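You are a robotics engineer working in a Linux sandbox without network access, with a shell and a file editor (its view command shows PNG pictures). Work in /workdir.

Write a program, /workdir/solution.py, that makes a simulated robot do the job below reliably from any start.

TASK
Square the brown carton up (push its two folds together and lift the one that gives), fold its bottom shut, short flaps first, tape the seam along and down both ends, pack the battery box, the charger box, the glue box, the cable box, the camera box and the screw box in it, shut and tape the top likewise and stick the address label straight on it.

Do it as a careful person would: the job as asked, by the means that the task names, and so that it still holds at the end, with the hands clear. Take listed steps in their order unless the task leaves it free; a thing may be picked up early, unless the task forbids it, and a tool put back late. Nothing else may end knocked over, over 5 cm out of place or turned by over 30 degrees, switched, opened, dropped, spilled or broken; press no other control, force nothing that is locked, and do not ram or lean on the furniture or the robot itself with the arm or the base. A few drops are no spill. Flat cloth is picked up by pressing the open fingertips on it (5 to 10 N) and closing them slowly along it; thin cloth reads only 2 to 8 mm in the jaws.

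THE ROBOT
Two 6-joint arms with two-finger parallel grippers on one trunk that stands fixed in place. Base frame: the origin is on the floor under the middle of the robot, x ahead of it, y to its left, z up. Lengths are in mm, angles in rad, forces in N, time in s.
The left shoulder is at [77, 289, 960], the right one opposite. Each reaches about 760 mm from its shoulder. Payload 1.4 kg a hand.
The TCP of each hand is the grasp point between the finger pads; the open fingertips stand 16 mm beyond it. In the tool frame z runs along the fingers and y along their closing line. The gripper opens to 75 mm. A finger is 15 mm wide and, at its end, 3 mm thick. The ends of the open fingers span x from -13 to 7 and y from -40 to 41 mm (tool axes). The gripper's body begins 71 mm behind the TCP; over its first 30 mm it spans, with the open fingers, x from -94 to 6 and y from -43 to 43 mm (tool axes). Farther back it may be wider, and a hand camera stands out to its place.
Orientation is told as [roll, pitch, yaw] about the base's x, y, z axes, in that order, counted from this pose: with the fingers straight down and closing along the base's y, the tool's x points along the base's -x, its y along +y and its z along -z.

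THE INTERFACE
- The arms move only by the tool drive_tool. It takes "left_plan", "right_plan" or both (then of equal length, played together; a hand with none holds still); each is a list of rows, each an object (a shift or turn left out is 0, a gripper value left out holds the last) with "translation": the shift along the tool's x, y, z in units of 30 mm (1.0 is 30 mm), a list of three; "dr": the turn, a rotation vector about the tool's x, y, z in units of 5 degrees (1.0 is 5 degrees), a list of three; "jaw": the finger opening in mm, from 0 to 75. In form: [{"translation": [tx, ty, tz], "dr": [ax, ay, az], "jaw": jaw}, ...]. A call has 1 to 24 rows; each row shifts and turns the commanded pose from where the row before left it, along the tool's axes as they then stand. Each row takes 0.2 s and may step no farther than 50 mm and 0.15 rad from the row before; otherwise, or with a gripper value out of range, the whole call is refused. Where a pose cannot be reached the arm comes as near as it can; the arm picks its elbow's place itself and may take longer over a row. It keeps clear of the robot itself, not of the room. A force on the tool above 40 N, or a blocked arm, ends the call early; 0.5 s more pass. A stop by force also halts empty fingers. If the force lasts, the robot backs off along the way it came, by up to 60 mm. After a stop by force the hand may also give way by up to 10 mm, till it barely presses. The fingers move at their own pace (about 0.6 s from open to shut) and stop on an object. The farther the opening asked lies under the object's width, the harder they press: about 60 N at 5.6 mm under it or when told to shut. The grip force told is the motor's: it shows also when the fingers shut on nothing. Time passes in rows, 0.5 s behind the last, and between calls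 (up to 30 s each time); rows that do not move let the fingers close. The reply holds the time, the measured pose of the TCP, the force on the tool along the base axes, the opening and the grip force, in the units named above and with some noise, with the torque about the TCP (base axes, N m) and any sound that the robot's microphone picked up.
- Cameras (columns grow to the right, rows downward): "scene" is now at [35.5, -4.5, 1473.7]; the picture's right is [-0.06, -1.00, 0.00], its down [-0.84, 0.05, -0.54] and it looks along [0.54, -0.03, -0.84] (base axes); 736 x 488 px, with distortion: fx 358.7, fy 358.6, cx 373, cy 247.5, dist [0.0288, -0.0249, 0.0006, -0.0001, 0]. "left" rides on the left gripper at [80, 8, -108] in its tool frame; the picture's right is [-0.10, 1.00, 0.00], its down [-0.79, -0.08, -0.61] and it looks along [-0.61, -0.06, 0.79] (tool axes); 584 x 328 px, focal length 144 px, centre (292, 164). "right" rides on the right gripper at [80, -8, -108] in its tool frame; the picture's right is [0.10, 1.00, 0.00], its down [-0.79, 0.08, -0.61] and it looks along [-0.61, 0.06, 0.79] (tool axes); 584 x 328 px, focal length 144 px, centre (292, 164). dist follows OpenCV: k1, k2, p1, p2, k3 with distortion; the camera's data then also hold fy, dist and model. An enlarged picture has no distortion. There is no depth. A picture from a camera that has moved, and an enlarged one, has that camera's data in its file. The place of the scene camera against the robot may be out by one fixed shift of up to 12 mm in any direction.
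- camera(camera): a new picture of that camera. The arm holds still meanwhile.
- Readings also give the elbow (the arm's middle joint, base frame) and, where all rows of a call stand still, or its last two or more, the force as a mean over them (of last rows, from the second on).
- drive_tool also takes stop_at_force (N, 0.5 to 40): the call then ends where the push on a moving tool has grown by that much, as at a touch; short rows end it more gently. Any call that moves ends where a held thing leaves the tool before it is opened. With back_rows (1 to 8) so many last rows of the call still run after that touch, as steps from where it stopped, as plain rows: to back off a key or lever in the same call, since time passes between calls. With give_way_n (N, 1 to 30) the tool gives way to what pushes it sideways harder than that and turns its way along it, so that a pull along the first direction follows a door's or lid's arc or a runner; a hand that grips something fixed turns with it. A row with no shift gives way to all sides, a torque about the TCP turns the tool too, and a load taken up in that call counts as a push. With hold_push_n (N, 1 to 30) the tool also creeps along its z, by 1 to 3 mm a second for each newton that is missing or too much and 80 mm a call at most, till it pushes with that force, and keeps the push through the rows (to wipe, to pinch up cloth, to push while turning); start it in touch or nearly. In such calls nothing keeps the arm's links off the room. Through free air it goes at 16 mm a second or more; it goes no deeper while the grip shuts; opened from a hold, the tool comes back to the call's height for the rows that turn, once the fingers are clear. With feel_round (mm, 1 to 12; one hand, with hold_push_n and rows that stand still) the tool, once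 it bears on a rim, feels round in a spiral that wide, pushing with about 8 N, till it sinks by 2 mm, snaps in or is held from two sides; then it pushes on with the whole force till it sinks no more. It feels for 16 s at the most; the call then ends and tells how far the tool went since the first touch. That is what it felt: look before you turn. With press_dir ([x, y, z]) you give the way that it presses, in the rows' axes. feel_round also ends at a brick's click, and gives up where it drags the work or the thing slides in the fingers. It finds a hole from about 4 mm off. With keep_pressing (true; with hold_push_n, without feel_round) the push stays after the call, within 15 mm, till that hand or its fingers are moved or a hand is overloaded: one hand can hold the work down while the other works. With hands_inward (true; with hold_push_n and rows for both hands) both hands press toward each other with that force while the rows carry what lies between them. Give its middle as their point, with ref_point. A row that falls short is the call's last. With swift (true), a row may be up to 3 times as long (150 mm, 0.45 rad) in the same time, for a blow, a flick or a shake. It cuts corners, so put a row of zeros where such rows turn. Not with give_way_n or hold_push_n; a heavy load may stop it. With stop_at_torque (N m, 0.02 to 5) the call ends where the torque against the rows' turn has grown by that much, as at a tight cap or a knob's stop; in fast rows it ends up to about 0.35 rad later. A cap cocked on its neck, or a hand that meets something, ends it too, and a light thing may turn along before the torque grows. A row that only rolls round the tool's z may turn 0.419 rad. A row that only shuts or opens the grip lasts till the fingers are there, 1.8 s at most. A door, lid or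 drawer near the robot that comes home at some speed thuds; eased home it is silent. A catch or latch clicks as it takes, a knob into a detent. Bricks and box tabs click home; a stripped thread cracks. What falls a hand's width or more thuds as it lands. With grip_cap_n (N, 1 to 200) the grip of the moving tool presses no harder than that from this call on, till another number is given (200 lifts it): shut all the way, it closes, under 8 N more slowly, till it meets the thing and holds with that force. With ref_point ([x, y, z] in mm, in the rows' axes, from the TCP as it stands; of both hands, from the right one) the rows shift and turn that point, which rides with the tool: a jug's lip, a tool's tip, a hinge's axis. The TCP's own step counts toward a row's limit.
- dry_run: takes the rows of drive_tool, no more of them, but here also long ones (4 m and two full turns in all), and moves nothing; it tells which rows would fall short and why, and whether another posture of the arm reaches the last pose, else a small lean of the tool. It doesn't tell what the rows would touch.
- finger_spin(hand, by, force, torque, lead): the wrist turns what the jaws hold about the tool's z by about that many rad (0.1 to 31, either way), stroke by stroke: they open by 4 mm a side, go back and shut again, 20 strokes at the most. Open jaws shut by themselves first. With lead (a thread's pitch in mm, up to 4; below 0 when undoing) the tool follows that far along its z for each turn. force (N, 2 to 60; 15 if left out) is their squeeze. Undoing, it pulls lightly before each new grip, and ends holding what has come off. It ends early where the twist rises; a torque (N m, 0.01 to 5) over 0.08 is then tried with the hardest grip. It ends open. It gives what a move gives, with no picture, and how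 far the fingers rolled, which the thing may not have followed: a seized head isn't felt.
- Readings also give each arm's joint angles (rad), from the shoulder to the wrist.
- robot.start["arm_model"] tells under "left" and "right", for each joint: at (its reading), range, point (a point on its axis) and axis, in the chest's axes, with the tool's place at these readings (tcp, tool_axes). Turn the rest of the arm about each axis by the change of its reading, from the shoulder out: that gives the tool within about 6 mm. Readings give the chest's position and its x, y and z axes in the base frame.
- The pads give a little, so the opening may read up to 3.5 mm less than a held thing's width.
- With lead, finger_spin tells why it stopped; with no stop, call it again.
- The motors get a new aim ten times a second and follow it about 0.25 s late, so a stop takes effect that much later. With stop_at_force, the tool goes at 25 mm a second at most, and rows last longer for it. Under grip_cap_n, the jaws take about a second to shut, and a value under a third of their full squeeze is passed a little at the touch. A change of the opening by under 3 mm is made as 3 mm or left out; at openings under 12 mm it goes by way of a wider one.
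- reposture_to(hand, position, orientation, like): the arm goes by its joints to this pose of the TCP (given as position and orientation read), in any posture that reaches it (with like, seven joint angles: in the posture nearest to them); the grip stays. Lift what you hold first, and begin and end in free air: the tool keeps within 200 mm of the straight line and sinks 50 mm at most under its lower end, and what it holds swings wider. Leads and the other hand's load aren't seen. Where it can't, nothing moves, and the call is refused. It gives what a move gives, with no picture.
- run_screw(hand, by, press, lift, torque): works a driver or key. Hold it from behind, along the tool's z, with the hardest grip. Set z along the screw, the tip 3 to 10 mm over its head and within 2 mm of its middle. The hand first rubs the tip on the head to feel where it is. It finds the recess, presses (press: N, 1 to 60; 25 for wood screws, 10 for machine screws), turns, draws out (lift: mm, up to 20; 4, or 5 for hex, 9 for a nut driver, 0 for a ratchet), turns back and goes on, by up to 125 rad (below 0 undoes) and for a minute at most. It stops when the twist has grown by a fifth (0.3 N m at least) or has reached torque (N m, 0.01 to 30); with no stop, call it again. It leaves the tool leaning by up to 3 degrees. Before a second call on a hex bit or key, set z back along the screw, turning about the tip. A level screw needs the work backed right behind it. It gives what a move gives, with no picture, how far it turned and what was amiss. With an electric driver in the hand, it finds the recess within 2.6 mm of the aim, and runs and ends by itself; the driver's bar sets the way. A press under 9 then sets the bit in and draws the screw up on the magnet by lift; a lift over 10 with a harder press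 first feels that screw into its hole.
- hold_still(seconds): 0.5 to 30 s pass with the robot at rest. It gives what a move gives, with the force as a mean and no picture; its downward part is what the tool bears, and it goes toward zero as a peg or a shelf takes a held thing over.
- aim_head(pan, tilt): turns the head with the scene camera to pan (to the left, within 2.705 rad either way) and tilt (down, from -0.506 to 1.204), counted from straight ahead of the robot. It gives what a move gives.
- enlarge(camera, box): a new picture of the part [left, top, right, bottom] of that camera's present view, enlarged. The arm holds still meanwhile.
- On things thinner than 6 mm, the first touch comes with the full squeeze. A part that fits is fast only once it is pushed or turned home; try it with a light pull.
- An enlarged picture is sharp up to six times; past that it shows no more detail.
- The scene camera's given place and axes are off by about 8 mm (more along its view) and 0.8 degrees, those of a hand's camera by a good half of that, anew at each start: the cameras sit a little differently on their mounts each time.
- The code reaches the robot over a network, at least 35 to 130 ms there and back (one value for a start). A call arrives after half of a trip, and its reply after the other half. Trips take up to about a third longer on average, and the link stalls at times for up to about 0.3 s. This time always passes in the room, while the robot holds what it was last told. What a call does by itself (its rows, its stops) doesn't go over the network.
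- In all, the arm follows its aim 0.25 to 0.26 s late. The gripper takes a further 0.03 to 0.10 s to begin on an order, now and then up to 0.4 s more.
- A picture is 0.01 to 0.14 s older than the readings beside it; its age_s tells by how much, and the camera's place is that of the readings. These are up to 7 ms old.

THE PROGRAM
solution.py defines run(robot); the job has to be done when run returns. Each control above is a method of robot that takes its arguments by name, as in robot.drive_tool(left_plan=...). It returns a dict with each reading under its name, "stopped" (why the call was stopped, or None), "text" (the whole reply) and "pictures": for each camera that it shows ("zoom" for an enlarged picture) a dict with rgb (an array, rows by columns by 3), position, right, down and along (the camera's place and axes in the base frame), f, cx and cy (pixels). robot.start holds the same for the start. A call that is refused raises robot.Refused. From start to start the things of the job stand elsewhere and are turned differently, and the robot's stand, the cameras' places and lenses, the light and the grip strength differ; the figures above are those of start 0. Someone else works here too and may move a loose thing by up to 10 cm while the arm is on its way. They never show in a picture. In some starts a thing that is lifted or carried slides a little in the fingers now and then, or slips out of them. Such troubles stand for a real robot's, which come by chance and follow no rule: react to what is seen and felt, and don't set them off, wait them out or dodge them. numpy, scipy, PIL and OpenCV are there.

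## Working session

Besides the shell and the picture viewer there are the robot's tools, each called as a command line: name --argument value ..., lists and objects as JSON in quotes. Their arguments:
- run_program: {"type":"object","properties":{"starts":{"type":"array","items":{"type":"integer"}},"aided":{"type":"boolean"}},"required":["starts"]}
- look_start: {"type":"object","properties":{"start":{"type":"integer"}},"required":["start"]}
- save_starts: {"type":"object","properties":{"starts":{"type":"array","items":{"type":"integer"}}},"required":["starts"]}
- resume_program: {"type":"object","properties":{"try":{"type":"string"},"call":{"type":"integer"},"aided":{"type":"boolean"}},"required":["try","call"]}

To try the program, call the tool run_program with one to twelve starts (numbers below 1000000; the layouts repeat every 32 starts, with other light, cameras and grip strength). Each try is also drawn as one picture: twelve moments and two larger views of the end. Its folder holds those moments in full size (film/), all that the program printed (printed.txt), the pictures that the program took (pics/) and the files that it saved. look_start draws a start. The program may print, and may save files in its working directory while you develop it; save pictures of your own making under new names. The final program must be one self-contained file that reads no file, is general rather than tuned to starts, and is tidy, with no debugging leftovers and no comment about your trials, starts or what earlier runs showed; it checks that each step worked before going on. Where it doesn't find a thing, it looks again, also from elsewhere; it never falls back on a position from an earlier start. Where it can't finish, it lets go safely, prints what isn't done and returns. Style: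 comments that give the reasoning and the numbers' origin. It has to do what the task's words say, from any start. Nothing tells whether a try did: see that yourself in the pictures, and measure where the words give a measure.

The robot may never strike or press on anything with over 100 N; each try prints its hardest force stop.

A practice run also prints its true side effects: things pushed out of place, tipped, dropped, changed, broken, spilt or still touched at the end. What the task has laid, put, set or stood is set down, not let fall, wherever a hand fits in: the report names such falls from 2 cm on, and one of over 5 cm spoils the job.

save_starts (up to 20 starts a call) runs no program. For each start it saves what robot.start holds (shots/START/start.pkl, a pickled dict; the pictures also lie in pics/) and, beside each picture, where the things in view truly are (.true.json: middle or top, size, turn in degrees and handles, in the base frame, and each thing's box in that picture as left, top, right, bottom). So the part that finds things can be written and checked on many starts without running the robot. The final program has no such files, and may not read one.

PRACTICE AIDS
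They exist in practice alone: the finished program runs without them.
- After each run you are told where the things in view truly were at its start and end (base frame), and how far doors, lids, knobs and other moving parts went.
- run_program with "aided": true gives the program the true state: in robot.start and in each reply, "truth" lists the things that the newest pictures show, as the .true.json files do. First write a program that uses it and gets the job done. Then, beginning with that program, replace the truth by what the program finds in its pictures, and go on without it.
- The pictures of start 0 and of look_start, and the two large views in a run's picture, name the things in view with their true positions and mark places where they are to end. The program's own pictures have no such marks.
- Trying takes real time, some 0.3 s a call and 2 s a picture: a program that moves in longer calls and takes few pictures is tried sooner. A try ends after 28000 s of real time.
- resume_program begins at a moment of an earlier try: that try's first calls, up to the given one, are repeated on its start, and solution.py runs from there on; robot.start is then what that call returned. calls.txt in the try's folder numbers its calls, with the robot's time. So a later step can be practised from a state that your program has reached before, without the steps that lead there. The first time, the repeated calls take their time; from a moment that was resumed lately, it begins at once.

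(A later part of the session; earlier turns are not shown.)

run_program --starts '[12]' --aided true

```text
start 12: the program ran to its end; ended at 7 s after 10 calls; force stops 0; side effects: none; picture: runs/004_start12/film.png
truly, at the start (base frame, mm): battery box middle [282.0, 36.0, 749.0], turned -70.0 degrees; brown carton inside top [398.0, -137.0, 828.0], turned -91.0 degrees; charger box middle [276.0, 149.0, 757.0], turned -127.0 degrees; glue box middle [397.0, 314.0, 753.0], turned -144.0 degrees; cable box middle [410.0, 71.0, 752.0], turned -25.0 degrees; camera box middle [247.0, -91.0, 751.0], turned 128.0 degrees; screw box middle [434.0, 192.0, 750.0], turned -148.0 degrees; address label middle [620.0, 85.0, 815.0], turned -100.0 degrees; brown carton left bottom flap middle [354.0, -101.0, 749.0], turned to 0.0 degrees (shut 90.0, open 0.0); brown carton front bottom flap middle [349.0, -136.0, 742.0], turned to 0.0 degrees (shut 90.0, open 0.0); brown carton left wall middle [444.0, -102.0, 749.0], turned to 2.0 degrees (shut 90.0, open 0.0); brown carton back bottom flap middle [346.0, -306.0, 752.0], turned to 0.0 degrees (shut 90.0, open 0.0); brown carton left top flap middle [533.0, -104.0, 749.0], turned to 0.0 degrees (shut 90.0, open 0.0); brown carton back wall middle [440.0, -307.0, 752.0], turned to 178.0 degrees (shut 90.0, open 0.0); brown carton front top flap middle [537.0, -139.0, 742.0], turned to 0.0 degrees (shut 90.0, open 0.0); brown carton back top flap middle [534.0, -309.0, 752.0], turned to 0.0 degrees (shut 90.0, open 0.0)
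truly, at the end (base frame, mm): battery box middle [282.0, 36.0, 749.0], turned -70.0 degrees; brown carton inside top [398.0, -137.0, 828.0], turned -91.0 degrees; charger box middle [276.0, 149.0, 757.0], turned -127.0 degrees; glue box middle [397.0, 314.0, 753.0], turned -144.0 degrees; cable box middle [410.0, 71.0, 752.0], turned -25.0 degrees; camera box middle [247.0, -91.0, 751.0], turned 128.0 degrees; screw box middle [434.0, 192.0, 750.0], turned -148.0 degrees; address label middle [620.0, 85.0, 815.0], turned -100.0 degrees; brown carton back bottom flap middle [346.0, -306.0, 752.0], turned to 0.0 degrees (shut 90.0, open 0.0); brown carton back wall middle [440.0, -307.0, 752.0], turned to 178.0 degrees (shut 90.0, open 0.0); red tape gun middle [405.0, -540.0, 769.0], turned 29.0 degrees; brown carton front bottom flap middle [349.0, -136.0, 742.0], turned to 0.0 degrees (shut 90.0, open 0.0); brown carton left bottom flap middle [354.0, -101.0, 749.0], turned to 0.0 degrees (shut 90.0, open 0.0); brown carton back top flap middle [534.0, -309.0, 752.0], turned to 0.0 degrees (shut 90.0, open 0.0); brown carton left wall middle [444.0, -102.0, 749.0], turned to 2.0 degrees (shut 90.0, open 0.0)
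truly, parts that move: brown carton left bottom flap turns from 90 (shut) to 0 (open) degrees: 0 at the start, 0 to 0 on the way, 0 at the end; brown carton front bottom flap turns from 90 (shut) to 0 (open) degrees: 0 at the start, 0 to 0 on the way, 0 at the end; brown carton left wall turns from 90 (shut) to 0 (open) degrees: 2 at the start, 2 to 2 on the way, 2 at the end; brown carton back bottom flap turns from 90 (shut) to 0 (open) degrees: 0 at the start, 0 to 0 on the way, 0 at the end; brown carton left top flap turns from 90 (shut) to 0 (open) degrees: 0 at the start, 0 to 0 on the way, 0 at the end; brown carton back wall turns from 90 (shut) to 0 (open) degrees: 178 at the start, 178 to 178 on the way, 178 at the end; brown carton front top flap turns from 90 (shut) to 0 (open) degrees: 0 at the start, 0 to 0 on the way, 0 at the end; brown carton back top flap turns from 90 (shut) to 0 (open) degrees: 0 at the start, 0 to 0 on the way, 0 at the end
.0], 'pivot': [389.0, -306.0, 752.0], 'now': 0.0, 'shut_open': [90.0, 0.0]}, {'name': 'brown carton back wall', 'centre': [440.0, -307.0, 752.0], 'moves': 'turns', 'axis': [-1.0, 0.02, 0.0], 'pivot': [438.0, -427.0, 750.0], 'now': 178.0, 'shut_open': [90.0, 0.0]}, {'name': 'red tape gun', 'centre': [405.0, -540.0, 769.0], 'size': [307.0, 125.0, 58.0], 'yaw': 29.0, 'tilt': 0, 'foot_top_z': [740.0, 798.0], 'handles': [[332.0, -601.0, 769.0]]}, {'name': 'brown carton front bottom flap', 'centre': [349.0, -136.0, 742.0], 'handles': [[315.0, -96.0, 742.0]], 'moves': 'turns', 'axis': [0.02, 1.0, 0.0], 'pivot': [392.0, -137.0, 742.0], 'now': 0.0, 'shut_open': [90.0, 0.0]}, {'name': 'brown carton left bottom flap', 'centre': [354.0, -101.0, 749.0], 'handles': [[318.0, -127.0, 750.0]], 'moves': 'turns', 'axis': [-0.02, -1.0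, 0.03], 'pivot': [397.0, -101.0, 749.0], 'now': 0.0, 'shut_open': [90.0, 0.0]}, {'name': 'brown carton back top flap', 'centre': [534.0, -309.0, 752.0], 'handles': [[569.0, -309.0, 752.0]], 'moves': 'turns', 'axis': [0.02, 1.0, 0.0], 'pivot': [491.0, -308.0, 752.0], 'now': 0.0, 'shut_open': [90.0, 0.0]}, {'name': 'brown carton left wall', 'centre': [444.0, -102.0, 749.0], 'moves': 'turns', 'axis': [-1.0, 0.02, 0.0], 'pivot': [442.0, -187.0, 750.0], 'now': 2.0, 'shut_open': [90.0, 0.0]}]
{'position': array([  41.5,  -17.9, 1482.3]), 'right': array([-0.2002, -0.9797,  0.    ]), 'down': array([-0.7686,  0.1571, -0.6201]), 'along': array([ 0.6075, -0.1242, -0.7845]), 'f': 1124.2, 'cx': 279.6, 'cy': 551.3, 'age_s': 0.033, 'rgb': (486, 736, 3)}
{'position': array([  41.5,  -17.9, 1482.3]), 'right': array([-0.2002, -0.9797,  0.    ]), 'down': array([-0.7686,  0.1571, -0.6201]), 'along': array([ 0.6076, -0.1242, -0.7845]), 'f': 1762.2, 'cx': -462.7, 'cy': 156.6, 'age_s': 0.024, 'rgb': (486, 736, 3)}
{'position': array([  41.5,  -17.9, 1482.3]), 'right': array([-0.2002, -0.9797,  0.    ]), 'down': array([-0.7686,  0.1571, -0.6201]), 'along': array([ 0.6076, -0.1242, -0.7845]), 'f': 1123.0, 'cx': 213.7, 'cy': 90.1, 'age_s': 0.034, 'rgb': (486, 736, 3)}
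{'position': array([  41.5,  -17.9, 1482.3]), 'right': array([-0.2002, -0.9797,  0.    ]), 'down': array([-0.7686,  0.1571, -0.6201]), 'along': array([ 0.6076, -0.1242, -0.7845]), 'f': 2462.1, 'cx': 977.5, 'cy': 260.4, 'age_s': 0.035, 'rgb': (486, 736, 3)}
[253.1, 293.8, 1031.3] [-0.002, -0.009, 0.005] 4.5
[253.1, 293.9, 1031.2] [-0.002, -0.007, 0.005] 5.5
[253.0, 293.9, 1031.2] [-0.002, -0.007, 0.005] 6.5
```

```bash
cd /workdir; ls runs/004_start12 runs/004_start12/*/; cat runs/004_start12/calls.txt | cut -c1-300; cut -c1-400 runs/004_start12/printed.txt | head -90
```

```text
runs/004_start12:
calls.txt
film
film.png
pics
printed.txt
solution.py

runs/004_start12/film/:
00_0s.png
01_0s.png
02_0s.png
03_3s.png
04_3s.png
05_3s.png
06_3s.png
07_3s.png
08_3s.png
09_7s.png
10_7s.png
11_7s.png

runs/004_start12/pics/:
000_left.json
000_left.png
000_right.json
000_right.png
000_scene.json
000_scene.png
003_scene.json
003_scene.png
004_zoom.json
004_zoom.png
005_zoom.json
005_zoom.png
006_zoom.json
006_zoom.png
007_zoom.json
007_zoom.png
1 1.8 s drive_tool
2 3.0 s aim_head
3 3.1 s camera
4 3.2 s enlarge
5 3.3 s enlarge
6 3.4 s enlarge
7 3.5 s enlarge
8 4.5 s drive_tool
9 5.5 s drive_tool
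10 6.5 s drive_tool
[{'name': 'battery box', 'centre': [282.0, 36.0, 749.0], 'size': [88.0, 52.0, 18.0], 'yaw': -70.0, 'tilt': 0, 'foot_top_z': [740.0, 758.0]}, {'name': 'brown carton inside', 'top': [398.0, -137.0, 828.0], 'size': [228.0, 158.0], 'yaw': -91.0}, {'name': 'charger box', 'centre': [276.0, 149.0, 757.0], 'size': [72.0, 46.0, 34.0], 'yaw': -127.0, 'tilt': 0, 'foot_top_z': [740.0, 774.0]}, {'name': 'glue 
t: 1.8
left_position: [253.3, 293.8, 1031.3]
left_orientation: [-0.002, -0.009, 0.005]
left_contact_force: [0.9, -1.9, 1.0]
left_moment: [0.03, -0.06, 0.06]
left_width: 75.1
left_grip_force: 0.1
left_joint angles: [0.024, -0.12, 0.0, 1.733, 1.522, 1.569, 0.03]
left_elbow: [48.1, 300.1, 1222.0]
left hand out of reach, approached as far as the arm can: row 6 (row 6: joint 4 at its end (1 is at the shoulder); short by 23.0 mm and 0.0 rad)
right_position: [230.9, -373.1, 997.7]
right_orientation: [-0.004, 0.003, -0.407]
right_contact_force: [-0.2, -0.1, -1.5]
right_moment: [-0.08, -0.03, -0.05]
right_width: 75.1
right_grip_force: 0.0
right_joint angles: [-0.401, -0.157, 0.0, 1.901, 1.401, 1.574, 0.005]
right_elbow: [41.0, -292.0, 1220.8]
left joints allow a turn about the tool's z of: [0.873, -0.698]
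right joints allow a turn about the tool's z of: [2.269, -2.269]
chest position: [-0.2, 0.0, 959.9]
chest axes: [[1.0, 0.0, 0.0], [0.0, 1.0, 0.0], [0.0, 0.0, 1.0]]
head pan, tilt: [-0.016, 1.058]
dict_keys(['stopped', 'text', 't', 'left_position', 'left_orientation', 'left_contact_force', 'left_moment', 'left_width', 'left_grip_force', 'left_joint angles', 'left_elbow', 'left hand out of reach, approached as far as the arm can', 'right_position', 'right_orientation', 'right_contact_force', 'right_moment', 'right_width', 'right_grip_force', 'right_joint angles', 'right_elbow', "left joints 
t: 3.0
left_position: [253.2, 293.8, 1031.3]
left_orientation: [-0.002, -0.009, 0.005]
left_contact_force: [1.5, -0.1, 1.7]
left_moment: [0.03, -0.06, 0.01]
left_width: 75.1
left_grip_force: 0.0
left_joint angles: [0.024, -0.122, 0.0, 1.733, 1.522, 1.569, 0.03]
left_elbow: [48.1, 300.1, 1222.0]
right_position: [231.1, -373.2, 997.7]
right_orientation: [-0.004, 0.002, -0.407]
right_contact_force: [0.5, 0.6, -1.9]
right_moment: [-0.08, -0.02, -0.03]
right_width: 75.1
right_grip_force: 0.1
right_joint angles: [-0.401, -0.157, 0.0, 1.899, 1.4, 1.574, 0.005]
right_elbow: [41.0, -292.0, 1220.8]
chest position: [-0.2, 0.0, 959.9]
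chest axes: [[1.0, 0.0, 0.0], [0.0, 1.0, 0.0], [0.0, 0.0, 1.0]]
head pan, tilt: [-0.201, 0.902]
taken
[{'name': 'battery box', 'centre': [282.0, 36.0, 749.0], 'size': [88.0, 52.0, 18.0], 'yaw': -70.0, 'tilt': 0, 'foot_top_z': [740.0, 758.0]}, {'name': 'brown carton inside', 'top': [398.0, -137.0, 828.0], 'size': [228.0, 158.0], 'yaw': -91.0}, {'name': 'charger box', 'centre': [276.0, 149.0, 757.0], 'size': [72.0, 46.0, 34.0], 'yaw': -127.0, 'tilt': 0, 'foot_top_z': [740.0, 774.0]}, {'name': 'glue 
{'position': array([  41.5,  -17.9, 1482.3]), 'right': array([-0.2002, -0.9797,  0.    ]), 'down': array([-0.7686,  0.1571, -0.6201]), 'along': array([ 0.6075, -0.1242, -0.7845]), 'f': 1124.2, 'cx': 279.6, 'cy': 551.3, 'age_s': 0.033, 'rgb': (486, 736, 3)}
{'position': array([  41.5,  -17.9, 1482.3]), 'right': array([-0.2002, -0.9797,  0.    ]), 'down': array([-0.7686,  0.1571, -0.6201]), 'along': array([ 0.6076, -0.1242, -0.7845]), 'f': 1762.2, 'cx': -462.7, 'cy': 156.6, 'age_s': 0.024, 'rgb': (486, 736, 3)}
{'position': array([  41.5,  -17.9, 1482.3]), 'right': array([-0.2002, -0.9797,  0.    ]), 'down': array([-0.7686,  0.1571, -0.6201]), 'along': array([ 0.6076, -0.1242, -0.7845]), 'f': 1123.0, 'cx': 213.7, 'cy': 90.1, 'age_s': 0.034, 'rgb': (486, 736, 3)}
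{'position': array([  41.5,  -17.9, 1482.3]), 'right': array([-0.2002, -0.9797,  0.    ]), 'down': array([-0.7686,  0.1571, -0.6201]), 'along': array([ 0.6076, -0.1242, -0.7845]), 'f': 2462.1, 'cx': 977.5, 'cy': 260.4, 'age_s': 0.035, 'rgb': (486, 736, 3)}
[253.1, 293.8, 1031.3] [-0.002, -0.009, 0.005] 4.5
[253.1, 293.9, 1031.2] [-0.002, -0.007, 0.005] 5.5
[253.0, 293.9, 1031.2] [-0.002, -0.007, 0.005] 6.5
```

View /workdir/runs/004_start12/film.png

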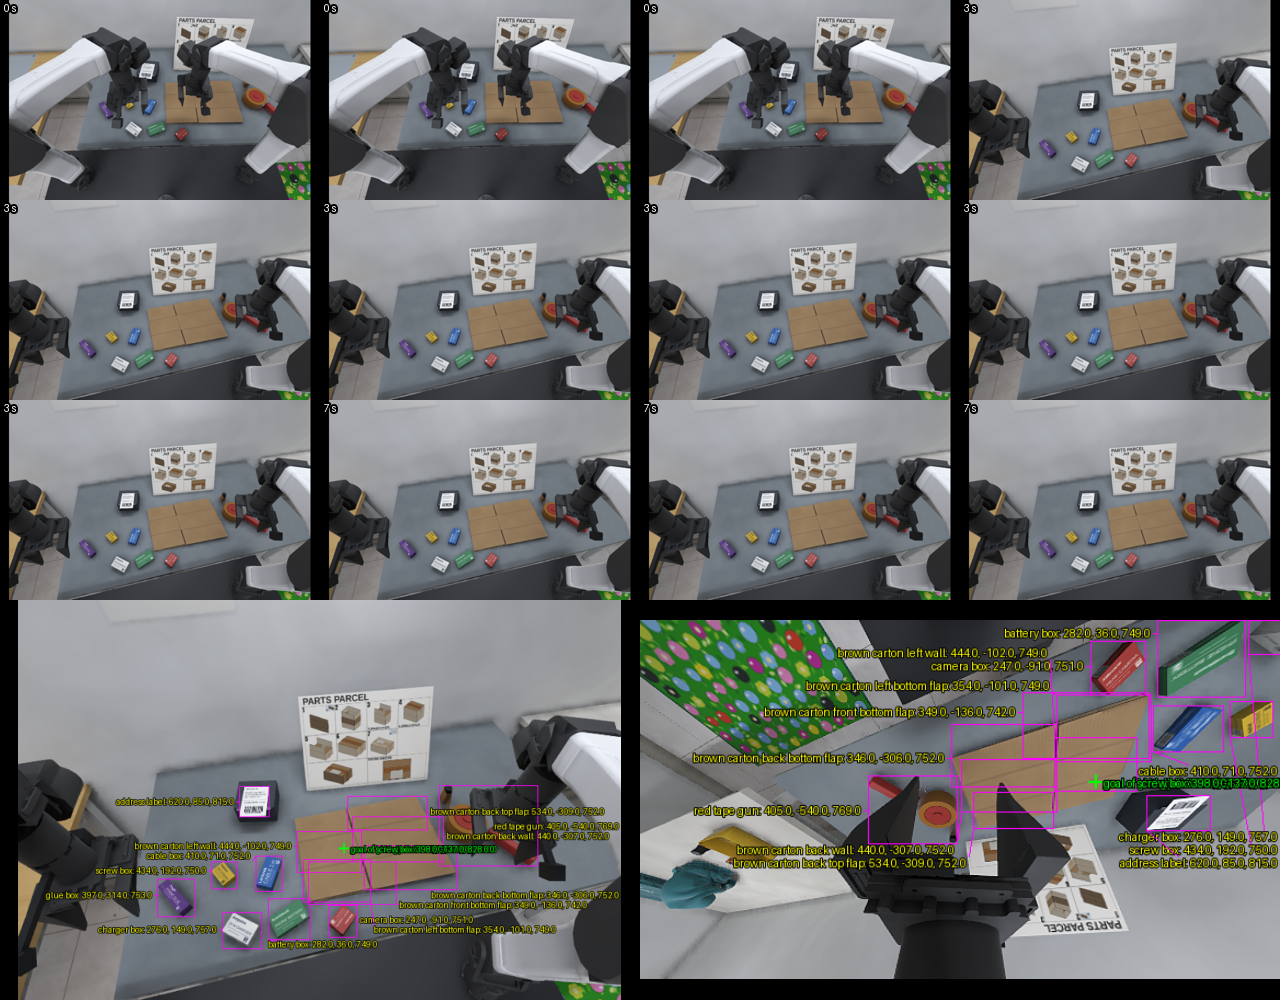

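View /workdir/runs/004_start12/pics/004_zoom.png

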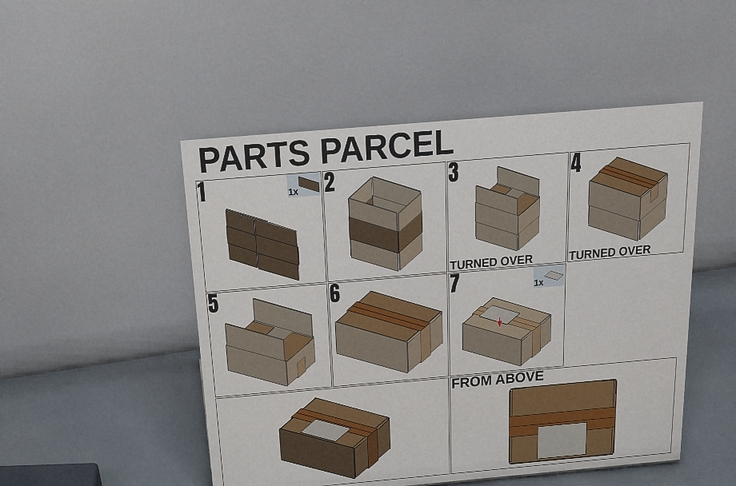

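View /workdir/runs/004_start12/pics/005_zoom.png

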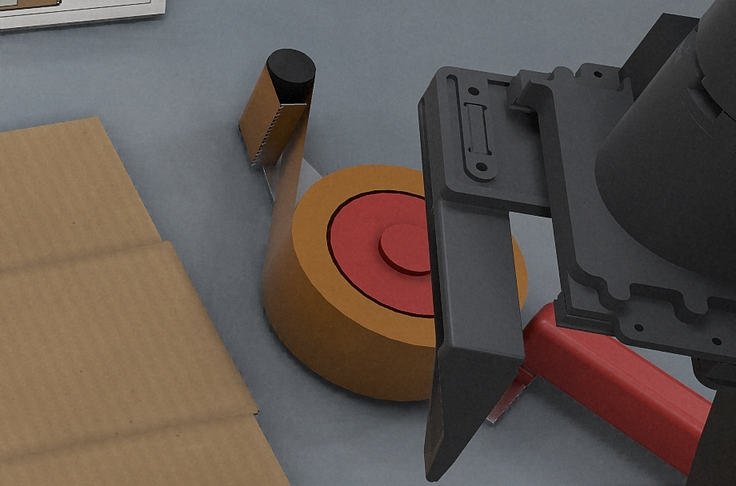

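View /workdir/runs/004_start12/pics/006_zoom.png

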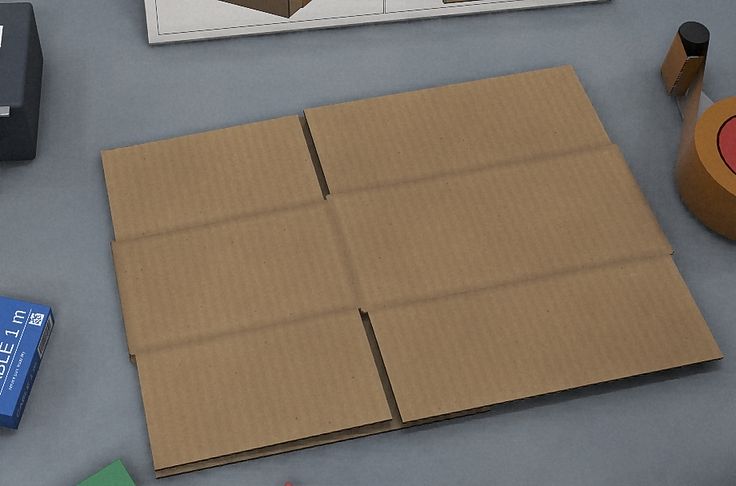

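View /workdir/runs/004_start12/pics/007_zoom.png

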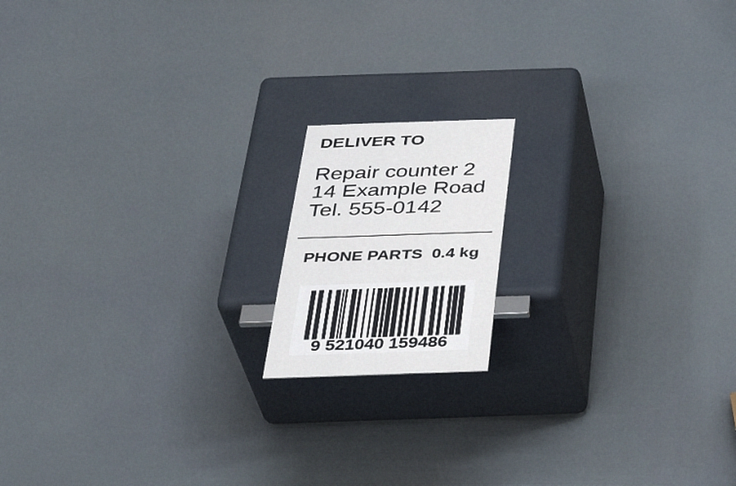

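```bash
cd /workdir; cat > tmp/kin0.py <<'E'
import pickle,numpy as np
from scipy.spatial.transform import Rotation as Rot
np.set_printoptions(precision=3,suppress=True)
for s in [0,1,5]:
  st=pickle.load(open(f'shots/{s}/start.pkl','rb'))
  for h in ['left','right']:
    m=st['arm_model'][h]
    q=np.array([0,0,0,np.pi/2,0,np.pi/2,0])
    T=np.eye(4);pts=[];axs=[]
    for i in range(7):
        a=np.array(m['axis'][i]);p=np.array(m['point'][i])
        pts.append(T[:3,:3]@p+T[:3,3]);axs.append(T[:3,:3]@a)
        if i==2: continue
        a=a/np.linalg.norm(a)
        R=Rot.from_rotvec(a*(q[i]-m['at'][i])).as_matrix()
        E=np.eye(4);E[:3,:3]=R;E[:3,3]=p-R@p
        T=T@E
    print(s,h,m['range'] if s==0 else '')
    if s<2:
      for p,a in zip(pts,axs): print('  ',p,a)
    print('  tcp',T[:3,:3]@m['tcp']+T[:3,3],(T[:3,:3]@np.array(m['tool_axes']).T).T.ravel())
E
python3 tmp/kin0.py
```

```text
0 left [[-2.58309, 3.01942], [-1.53589, 2.05949], [0.0, 0.0], [0.03491, 3.05433], [-1.53589, 1.53589], [0.03491, 3.10669], [-2.05949, 2.05949]]
   [ 60.  300.  -40.9] [ 0.  0. -1.]
   [ 80.034 299.998   0.   ] [0. 1. 0.]
   [ 80.034 299.998   0.   ] [0. 0. 0.]
   [ 80.044 299.936 263.959] [ 0.  1. -0.]
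   [325.044 299.957 324.018] [ 0.  1. -0.]
   [399.032 300.025 363.493] [-0.  0.  1.]
   [434.352 299.921 323.966] [-1.  0. -0.]
  tcp [565.351 299.975 280.032] [ 0. -0. -1.  0.  1. -0.  1. -0.  0.]
0 right [[-2.58309, 3.01942], [-1.53589, 2.05949], [0.0, 0.0], [0.03491, 3.05433], [-1.53589, 1.53589], [0.03491, 3.10669], [-2.05949, 2.05949]]
   [  60.  -300.   -40.9] [0. 0. 1.]
   [  80.056 -299.962    0.   ] [0. 1. 0.]
   [  80.056 -299.962    0.   ] [0. 0. 0.]
   [  79.958 -300.006  264.02 ] [0. 1. 0.]
   [ 324.985 -300.002  324.019] [0. 1. 0.]
   [ 398.968 -300.059  363.573] [ 0.  0. -1.]
   [ 434.292 -300.063  324.013] [1. 0. 0.]
  tcp [ 565.263 -300.012  279.996] [ 0. -0. -1. -0.  1. -0.  1.  0.  0.]
1 left 
   [ 60.  300.  -40.9] [ 0.  0. -1.]
   [ 80.006 299.996   0.   ] [-0.  1.  0.]
   [ 80.006 299.996   0.   ] [0. 0. 0.]
   [ 80.024 299.995 263.945] [-0.  1.  0.]
   [325.058 299.986 323.994] [-0.  1. -0.]
   [399.03  299.956 363.493] [ 0. -0.  1.]
   [434.374 299.981 323.894] [-1.  0.  0.]
  tcp [565.36  300.042 279.889] [-0.  0. -1.  0.  1.  0.  1. -0. -0.]
1 right 
   [  60.  -300.   -40.9] [0. 0. 1.]
   [  79.991 -299.921    0.   ] [-0.  1.  0.]
   [  79.991 -299.921    0.   ] [0. 0. 0.]
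   [  79.945 -299.988  263.98 ] [-0.  1. -0.]
   [ 325.029 -299.941  324.077] [-0.  1. -0.]
   [ 399.006 -300.005  363.543] [ 0.  0. -1.]
   [ 434.333 -299.942  324.032] [1. 0. 0.]
  tcp [ 565.349 -299.925  280.053] [ 0. -0. -1. -0.  1. -0.  1.  0.  0.]
5 left 
  tcp [565.317 300.01  279.981] [-0. -0. -1.  0.  1.  0.  1. -0. -0.]
5 right 
  tcp [ 565.28  -300.069  279.874] [-0.  0. -1.  0.  1.  0.  1. -0. -0.]
```

```bash
cd /workdir; mkdir -p src
cat > src/core.py <<'E'
import math

import cv2
import numpy as np
from scipy.optimize import least_squares
from scipy.spatial.transform import Rotation

TABLE = 740.0
X, Y, Z = np.eye(3)
DOWN = np.diag([-1.0, 1.0, -1.0])
HANDS = ("left", "right")
SIDE = {"left": 1.0, "right": -1.0}


def vec(*a):
    return np.array(a, float)


def unit(v):
    return np.asarray(v, float) / np.linalg.norm(v)


def turn(axis, degrees):
    return Rotation.from_rotvec(unit(axis) * math.radians(degrees)).as_matrix()


def rotvec(R):
    return Rotation.from_matrix(R).as_rotvec()


def from_rotvec(v):
    return Rotation.from_rotvec(v).as_matrix()


def tool_axes(z, x):
    """Tool orientation with the fingers along z and the camera side toward x."""
    z = unit(z)
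    x = unit(x - z * (x @ z))
    return np.column_stack([x, np.cross(z, x), z])


def wrap(degrees, period=360.0):
    return (degrees + period / 2) % period - period / 2


# Link lengths and joint ranges as robot.start["arm_model"] gives them.
UPPER, FORE, FORE_BEND = 264.0, math.hypot(245, 60), math.atan2(60, 245)
WRIST_LINK, TCP_FROM_WRIST = 74.0, vec(44.0, 0.0, 166.3)
LOW = np.array([-2.583, -1.536, 0.035, -1.536, 0.035, -2.059])
HIGH = np.array([3.019, 2.059, 3.054, 1.536, 3.107, 2.059])


def joints_for(hand, p, R):
    """The six joint angles that put the TCP at this pose, elbow up; None beyond the arm's length."""
    s = -SIDE[hand]
    w = p - R @ TCP_FROM_WRIST - vec(60, 300 * SIDE[hand], 960)
    yaw = math.atan2(w[1], w[0])
    M = from_rotvec(-yaw * Z) @ R
    z = M[:, 2]
    swing = math.asin(np.clip(z[1], -1, 1))
    best = None
    for flip in (0, 1):
        pitch = math.atan2(-z[2], z[0]) + flip * math.pi
        sw = swing if not flip else wrap(math.pi - swing, 2 * math.pi)
        rest = (from_rotvec(pitch * Y) @ from_rotvec(sw * Z)).T @ M
        roll = math.atan2(rest[2, 1], rest[1, 1])
        r = math.hypot(w[0], w[1]) - 20 - WRIST_LINK * math.cos(pitch)
        h = w[2] + WRIST_LINK * math.sin(pitch)
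        d = math.hypot(r, h)
        c = (d * d - UPPER ** 2 - FORE ** 2) / (2 * UPPER * FORE)
        if abs(c) > 1:
            continue
        bend = math.acos(c)
        shoulder = math.atan2(r, h) - math.atan2(FORE * math.sin(bend), UPPER + FORE * math.cos(bend))
        elbow = bend + FORE_BEND
        wrist = wrap(pitch - shoulder - elbow + math.pi / 2, 2 * math.pi)
        q = np.array([s * yaw, shoulder, elbow, wrist, math.pi / 2 - s * sw, s * roll])
        if best is None or slack(q) > slack(best):
            best = q
    return best


def slack(q):
    """Distance (rad) of the tightest joint from its end; a nearly straight elbow counts as an end."""
    if q is None:
        return -1.0
    return float(min((q - LOW).min(), (HIGH - q).min(), q[2] - FORE_BEND - 0.15))


def reach(hand, p, R):
    return slack(joints_for(hand, p, R))


def pose_for(hand, q):
    s = -SIDE[hand]
    A = from_rotvec(s * q[0] * Z)
    pitch = q[1] + q[2] - math.pi / 2 + q[3]
    fore = q[1] + q[2] - FORE_BEND
    w = vec(20 + UPPER * math.sin(q[1]) + FORE * math.sin(fore) + WRIST_LINK * math.cos(pitch), 0,
            UPPER * math.cos(q[1]) + FORE * math.cos(fore) - WRIST_LINK * math.sin(pitch))
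    R = A @ from_rotvec(pitch * Y) @ from_rotvec(s * (math.pi / 2 - q[4]) * Z) @ from_rotvec(s * q[5] * X) @ tool_axes(X, -Z)
    return vec(60, 300 * SIDE[hand], 960) + A @ w + R @ TCP_FROM_WRIST, R


def read_pose(reply, hand):
    return np.array(reply[hand + "_position"], float), Rotation.from_euler("xyz", reply[hand + "_orientation"]).as_matrix() @ DOWN


def read_joints(reply, hand):
    return np.delete(np.array(reply[hand + "_joint angles"], float), 2)
E
cat > tmp/t1.py <<'E'
import sys,pickle;sys.path.insert(0,'src')
from core import *
np.set_printoptions(precision=3,suppress=True)
for s in [0,1,5,9]:
  st=pickle.load(open(f'shots/{s}/start.pkl','rb'))
  for h in HANDS:
    p,R=read_pose(st,h);q=read_joints(st,h)
    print(joints_for(h,p,R)-q, pose_for(h,q)[0]-p)
rng=np.random.default_rng(0);bad=0
for i in range(2000):
    h=HANDS[i%2];q=LOW+(HIGH-LOW)*rng.random(6);q[1]=rng.random();q[2]=0.5+1.5*rng.random();q[0]*=.5
    p,R=pose_for(h,q);q2=joints_for(h,p,R)
    if q2 is None or np.abs(q2-q).max()>1e-5: bad+=1
print(bad)
E
python3 tmp/t1.py
```

```text
[ 0.    -0.    -0.     0.001  0.     0.   ] [ 0.207 -0.019 -0.184]
[ 0.    -0.001  0.001 -0.     0.002 -0.001] [0.03  0.312 0.065]
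[-0.001  0.001 -0.    -0.     0.     0.   ] [ 0.172 -0.242  0.177]
[-0.001 -0.001 -0.     0.001 -0.    -0.001] [ 0.126  0.273 -0.341]
[ 0.    -0.001  0.001 -0.001  0.     0.   ] [0.147 0.156 0.012]
[-0.001  0.001 -0.001  0.001 -0.    -0.001] [-0.06   0.264  0.061]
[-0.     0.001 -0.    -0.001 -0.    -0.001] [-0.193 -0.02   0.18 ]
[ 0.001 -0.001 -0.    -0.    -0.001 -0.001] [ 0.281 -0.457 -0.326]
0
```

```bash
cd /workdir; cat > src/dev.py <<'E'
import pickle
np.set_printoptions(precision=2, suppress=True, linewidth=200)
def rows_between(p, R, p1, R1, n, jaw=None):
    out = []; rv = rotvec(R.T @ R1) / n
    for i in range(n):
        row = dict(translation=[float(v) for v in R.T @ (p1 - p) / n / 30], dr=[float(v) for v in np.degrees(rv) / 5])
        if jaw is not None: row['jaw'] = jaw
        out.append(row)
        R = R @ from_rotvec(rv)
    return out
def show(r, h, tag=''):
    p, R = read_pose(r, h)
    print(tag, h, 't', r['t'], 'p', p, 'rpy', np.degrees(r[h + '_orientation']), 'F', r[h + '_contact_force'], 'w', r[h + '_width'], r[h+'_grip_force'], r['stopped'], [k for k in r if 'reach' in k])
E
cat > build.sh <<'E'
#!/bin/bash
cd /workdir; cat "$@" > solution.py; python3 -c "import ast;ast.parse(open('solution.py').read())"
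E
chmod +x build.sh
cat > tmp/e1.py <<'E'
def run(robot):
    r=robot.start
    def go(h,p1,R1,n=10,**k):
        nonlocal r
        p,R=read_pose(r,h)
        r=robot.drive_tool(**{h+'_plan':rows_between(p,R,p1,R1,n)},**k)
        p,R=read_pose(r,h)
        print('err',p-p1,np.degrees(rotvec(R@R1.T)));show(r,h)
    go('left',vec(300,500,950),DOWN,12)
    h='right'
    for i in range(3): go(h,vec(450,-200,900),DOWN)
    for i in range(10):
        r=robot.drive_tool(right_plan=[dict(translation=[0,0,-1/30])]);show(r,h,'up1')
    for i in range(10):
        r=robot.drive_tool(right_plan=[dict(translation=[0,0,1/30])]);show(r,h,'down1')
    for i in range(6):
        r=robot.drive_tool(right_plan=[dict(translation=[0,1/30,0])]);show(r,h,'y1')
    for i in range(3): go(h,vec(600,-450,850),DOWN)
    for i in range(3): go(h,vec(250,-350,800),DOWN)
    r=robot.drive_tool(right_plan=[dict(translation=[0,0,0.2],jaw=0)]*12,stop_at_force=8);show(r,h,'touch');print(r['text'])
    for i in range(3):
        r=robot.drive_tool(right_plan=[dict(translation=[0,0,0])]*2);show(r,h,'still')
    for i in range(6):
        r=robot.drive_tool(right_plan=[dict(translation=[0,0,0.1])]);show(r,h,'press 3')
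    for i in range(3):
        r=robot.drive_tool(right_plan=[dict(translation=[0,0,0])]*2);show(r,h,'still')
    r=robot.drive_tool(left_plan=[dict(translation=[0,0,0])]*2);show(r,h,'still')
    for i in range(10):
        r=robot.drive_tool(right_plan=[dict(translation=[0,0,-0.1])]);show(r,h,'lift 3')
    print(robot.dry_run(right_plan=[dict(translation=[0,0,-20])]))
    print([a for a in dir(robot) if not a.startswith('_')])
E
./build.sh src/core.py src/dev.py tmp/e1.py
```

```text
(no output)
```

run_program --starts '[12]' --aided true

```text
start 12: the program ran to its end; ended at 65 s after 61 calls; force stops 0; side effects: none; picture: runs/005_start12/film.png
truly, at the start (base frame, mm): battery box middle [282.0, 36.0, 749.0], turned -70.0 degrees; brown carton inside top [398.0, -137.0, 828.0], turned -91.0 degrees; charger box middle [276.0, 149.0, 757.0], turned -127.0 degrees; glue box middle [397.0, 314.0, 753.0], turned -144.0 degrees; cable box middle [410.0, 71.0, 752.0], turned -25.0 degrees; camera box middle [247.0, -91.0, 751.0], turned 128.0 degrees; screw box middle [434.0, 192.0, 750.0], turned -148.0 degrees; address label middle [620.0, 85.0, 815.0], turned -100.0 degrees; brown carton left bottom flap middle [354.0, -101.0, 749.0], turned to 0.0 degrees (shut 90.0, open 0.0); brown carton front bottom flap middle [349.0, -136.0, 742.0], turned to 0.0 degrees (shut 90.0, open 0.0); brown carton left wall middle [444.0, -102.0, 749.0], turned to 2.0 degrees (shut 90.0, open 0.0); brown carton back bottom flap middle [346.0, -306.0, 752.0], turned to 0.0 degrees (shut 90.0, open 0.0); brown carton left top flap middle [533.0, -104.0, 749.0], turned to 0.0 degrees (shut 90.0, open 0.0); brown carton back wall middle [440.0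, -307.0, 752.0], turned to 178.0 degrees (shut 90.0, open 0.0); brown carton front top flap middle [537.0, -139.0, 742.0], turned to 0.0 degrees (shut 90.0, open 0.0); brown carton back top flap middle [534.0, -309.0, 752.0], turned to 0.0 degrees (shut 90.0, open 0.0)
truly, at the end (base frame, mm): battery box middle [282.0, 36.0, 749.0], turned -70.0 degrees; brown carton inside top [398.0, -137.0, 828.0], turned -91.0 degrees; charger box middle [276.0, 149.0, 757.0], turned -127.0 degrees; glue box middle [397.0, 314.0, 753.0], turned -144.0 degrees; cable box middle [410.0, 71.0, 752.0], turned -25.0 degrees; camera box middle [247.0, -91.0, 751.0], turned 128.0 degrees; screw box middle [434.0, 192.0, 750.0], turned -148.0 degrees; address label middle [620.0, 85.0, 815.0], turned -100.0 degrees; brown carton right bottom flap middle [349.0, -341.0, 745.0], turned to -0.0 degrees (shut 90.0, open 0.0); brown carton back bottom flap middle [346.0, -306.0, 752.0], turned to 0.0 degrees (shut 90.0, open 0.0); brown carton back wall middle [440.0, -307.0, 752.0], turned to 178.0 degrees (shut 90.0, open 0.0); brown carton front bottom flap middle [349.0, -136.0, 742.0], turned to 0.0 degrees (shut 90.0, open 0.0); red tape gun middle [405.0, -540.0, 769.0], turned 29.0 degrees; brown carton left bottom flap middle [354.0, -101.0, 749.0], turned to 0.0 degrees (shut 90.0, open 0.0); brown carton back top flap middle [534.0, -309.0, 752.0], turned to 0.0 degrees (shut 90.0, open 0.0); brown carton left wall middle [444.0, -102.0, 749.0], turned to 2.0 degrees (shut 90.0, open 0.0)
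truly, parts that move: brown carton left bottom flap turns from 90 (shut) to 0 (open) degrees: 0 at the start, 0 to 0 on the way, 0 at the end; brown carton front bottom flap turns from 90 (shut) to 0 (open) degrees: 0 at the start, 0 to 0 on the way, 0 at the end; brown carton left wall turns from 90 (shut) to 0 (open) degrees: 2 at the start, 2 to 2 on the way, 2 at the end; brown carton back bottom flap turns from 90 (shut) to 0 (open) degrees: 0 at the start, 0 to 0 on the way, 0 at the end; brown carton left top flap turns from 90 (shut) to 0 (open) degrees: 0 at the start, 0 to 0 on the way, 0 at the end; brown carton back wall turns from 90 (shut) to 0 (open) degrees: 178 at the start, 178 to 178 on the way, 178 at the end; brown carton front top flap turns from 90 (shut) to 0 (open) degrees: 0 at the start, 0 to 0 on the way, 0 at the end; brown carton back top flap turns from 90 (shut) to 0 (open) degrees: 0 at the start, 0 to 0 on the way, 0 at the end
, 'yaw': -127.0, 'tilt': 0, 'foot_top_z': [740.0, 774.0]}, {'name': 'glue box', 'centre': [397.0, 314.0, 753.0], 'size': [104.0, 30.0, 26.0], 'yaw': -144.0, 'tilt': 0, 'foot_top_z': [740.0, 766.0]}, {'name': 'cable box', 'centre': [410.0, 71.0, 752.0], 'size': [84.0, 44.0, 24.0], 'yaw': -25.0, 'tilt': 0, 'foot_top_z': [740.0, 764.0]}, {'name': 'camera box', 'centre': [247.0, -91.0, 751.0], 'size': [56.0, 42.0, 22.0], 'yaw': 128.0, 'tilt': 0, 'foot_top_z': [740.0, 762.0]}, {'name': 'screw box', 'centre': [434.0, 192.0, 750.0], 'size': [58.0, 38.0, 20.0], 'yaw': -148.0, 'tilt': 0, 'foot_top_z': [740.0, 760.0]}, {'name': 'address label', 'centre': [620.0, 85.0, 815.0], 'size': [76.0, 114.0, 0.0], 'yaw': -100.0, 'tilt': 0, 'foot_top_z': [814.0, 816.0]}, {'name': 'brown carton back bottom flap', 'centre': [346.0, -306.0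, 752.0], 'handles': [[311.0, -344.0, 752.0]], 'moves': 'turns', 'axis': [-0.02, -1.0, 0.0], 'pivot': [389.0, -306.0, 752.0], 'now': 0.0, 'shut_open': [90.0, 0.0]}, {'name': 'brown carton back wall', 'centre': [440.0, -307.0, 752.0], 'moves': 'turns', 'axis': [-1.0, 0.02, 0.0], 'pivot': [438.0, -427.0, 750.0], 'now': 178.0, 'shut_open': [90.0, 0.0]}, {'name': 'brown carton front bottom flap', 'centre': [349.0, -136.0, 742.0], 'handles': [[315.0, -96.0, 742.0]], 'moves': 'turns', 'axis': [0.02, 1.0, 0.0], 'pivot': [392.0, -137.0, 742.0], 'now': 0.0, 'shut_open': [90.0, 0.0]}, {'name': 'red tape gun', 'centre': [405.0, -540.0, 769.0], 'size': [307.0, 125.0, 58.0], 'yaw': 29.0, 'tilt': 0, 'foot_top_z': [740.0, 798.0], 'handles': [[332.0, -601.0, 769.0]]}, {'name': 'brown carton left bottom flap', 'centre': [354.0, -101.0, 749.0], 'handles': [[318.0, -127.0, 750.0]], 'moves': 'turns', 'axis': [-0.02, -1.0, 0.03], 'pivot': [397.0, -101.0, 749.0], 'now': 0.0, 'shut_open': [90.0, 0.0]}, {'name': 'brown carton back top flap', 'centre': [534.0, -309.0, 752.0], 'handles': [[569.0, -309.0, 752.0]], 'moves': 'turns', 'axis': [0.02, 1.0, 0.0], 'pivot': [491.0, -308.0, 752.0], 'now': 0.0, 'shut_open': [90.0, 0.0]}, {'name': 'brown carton left wall', 'centre': [444.0, -102.0, 749.0], 'moves': 'turns', 'axis': [-1.0, 0.02, 0.0], 'pivot': [442.0, -187.0, 750.0], 'now': 2.0, 'shut_open': [90.0, 0.0]}, {'name': 'brown carton front top flap', 'centre': [537.0, -139.0, 742.0], 'handles': [[571.0, -140.0, 742.0]], 'moves': 'turns', 'axis': [-0.02, -1.0, 0.0], 'pivot': [494.0, -138.0, 742.0], 'now': 0.0, 'shut_open': [90.0, 0.0]}], 'pictures': {}}
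['Refused', 'start']
```

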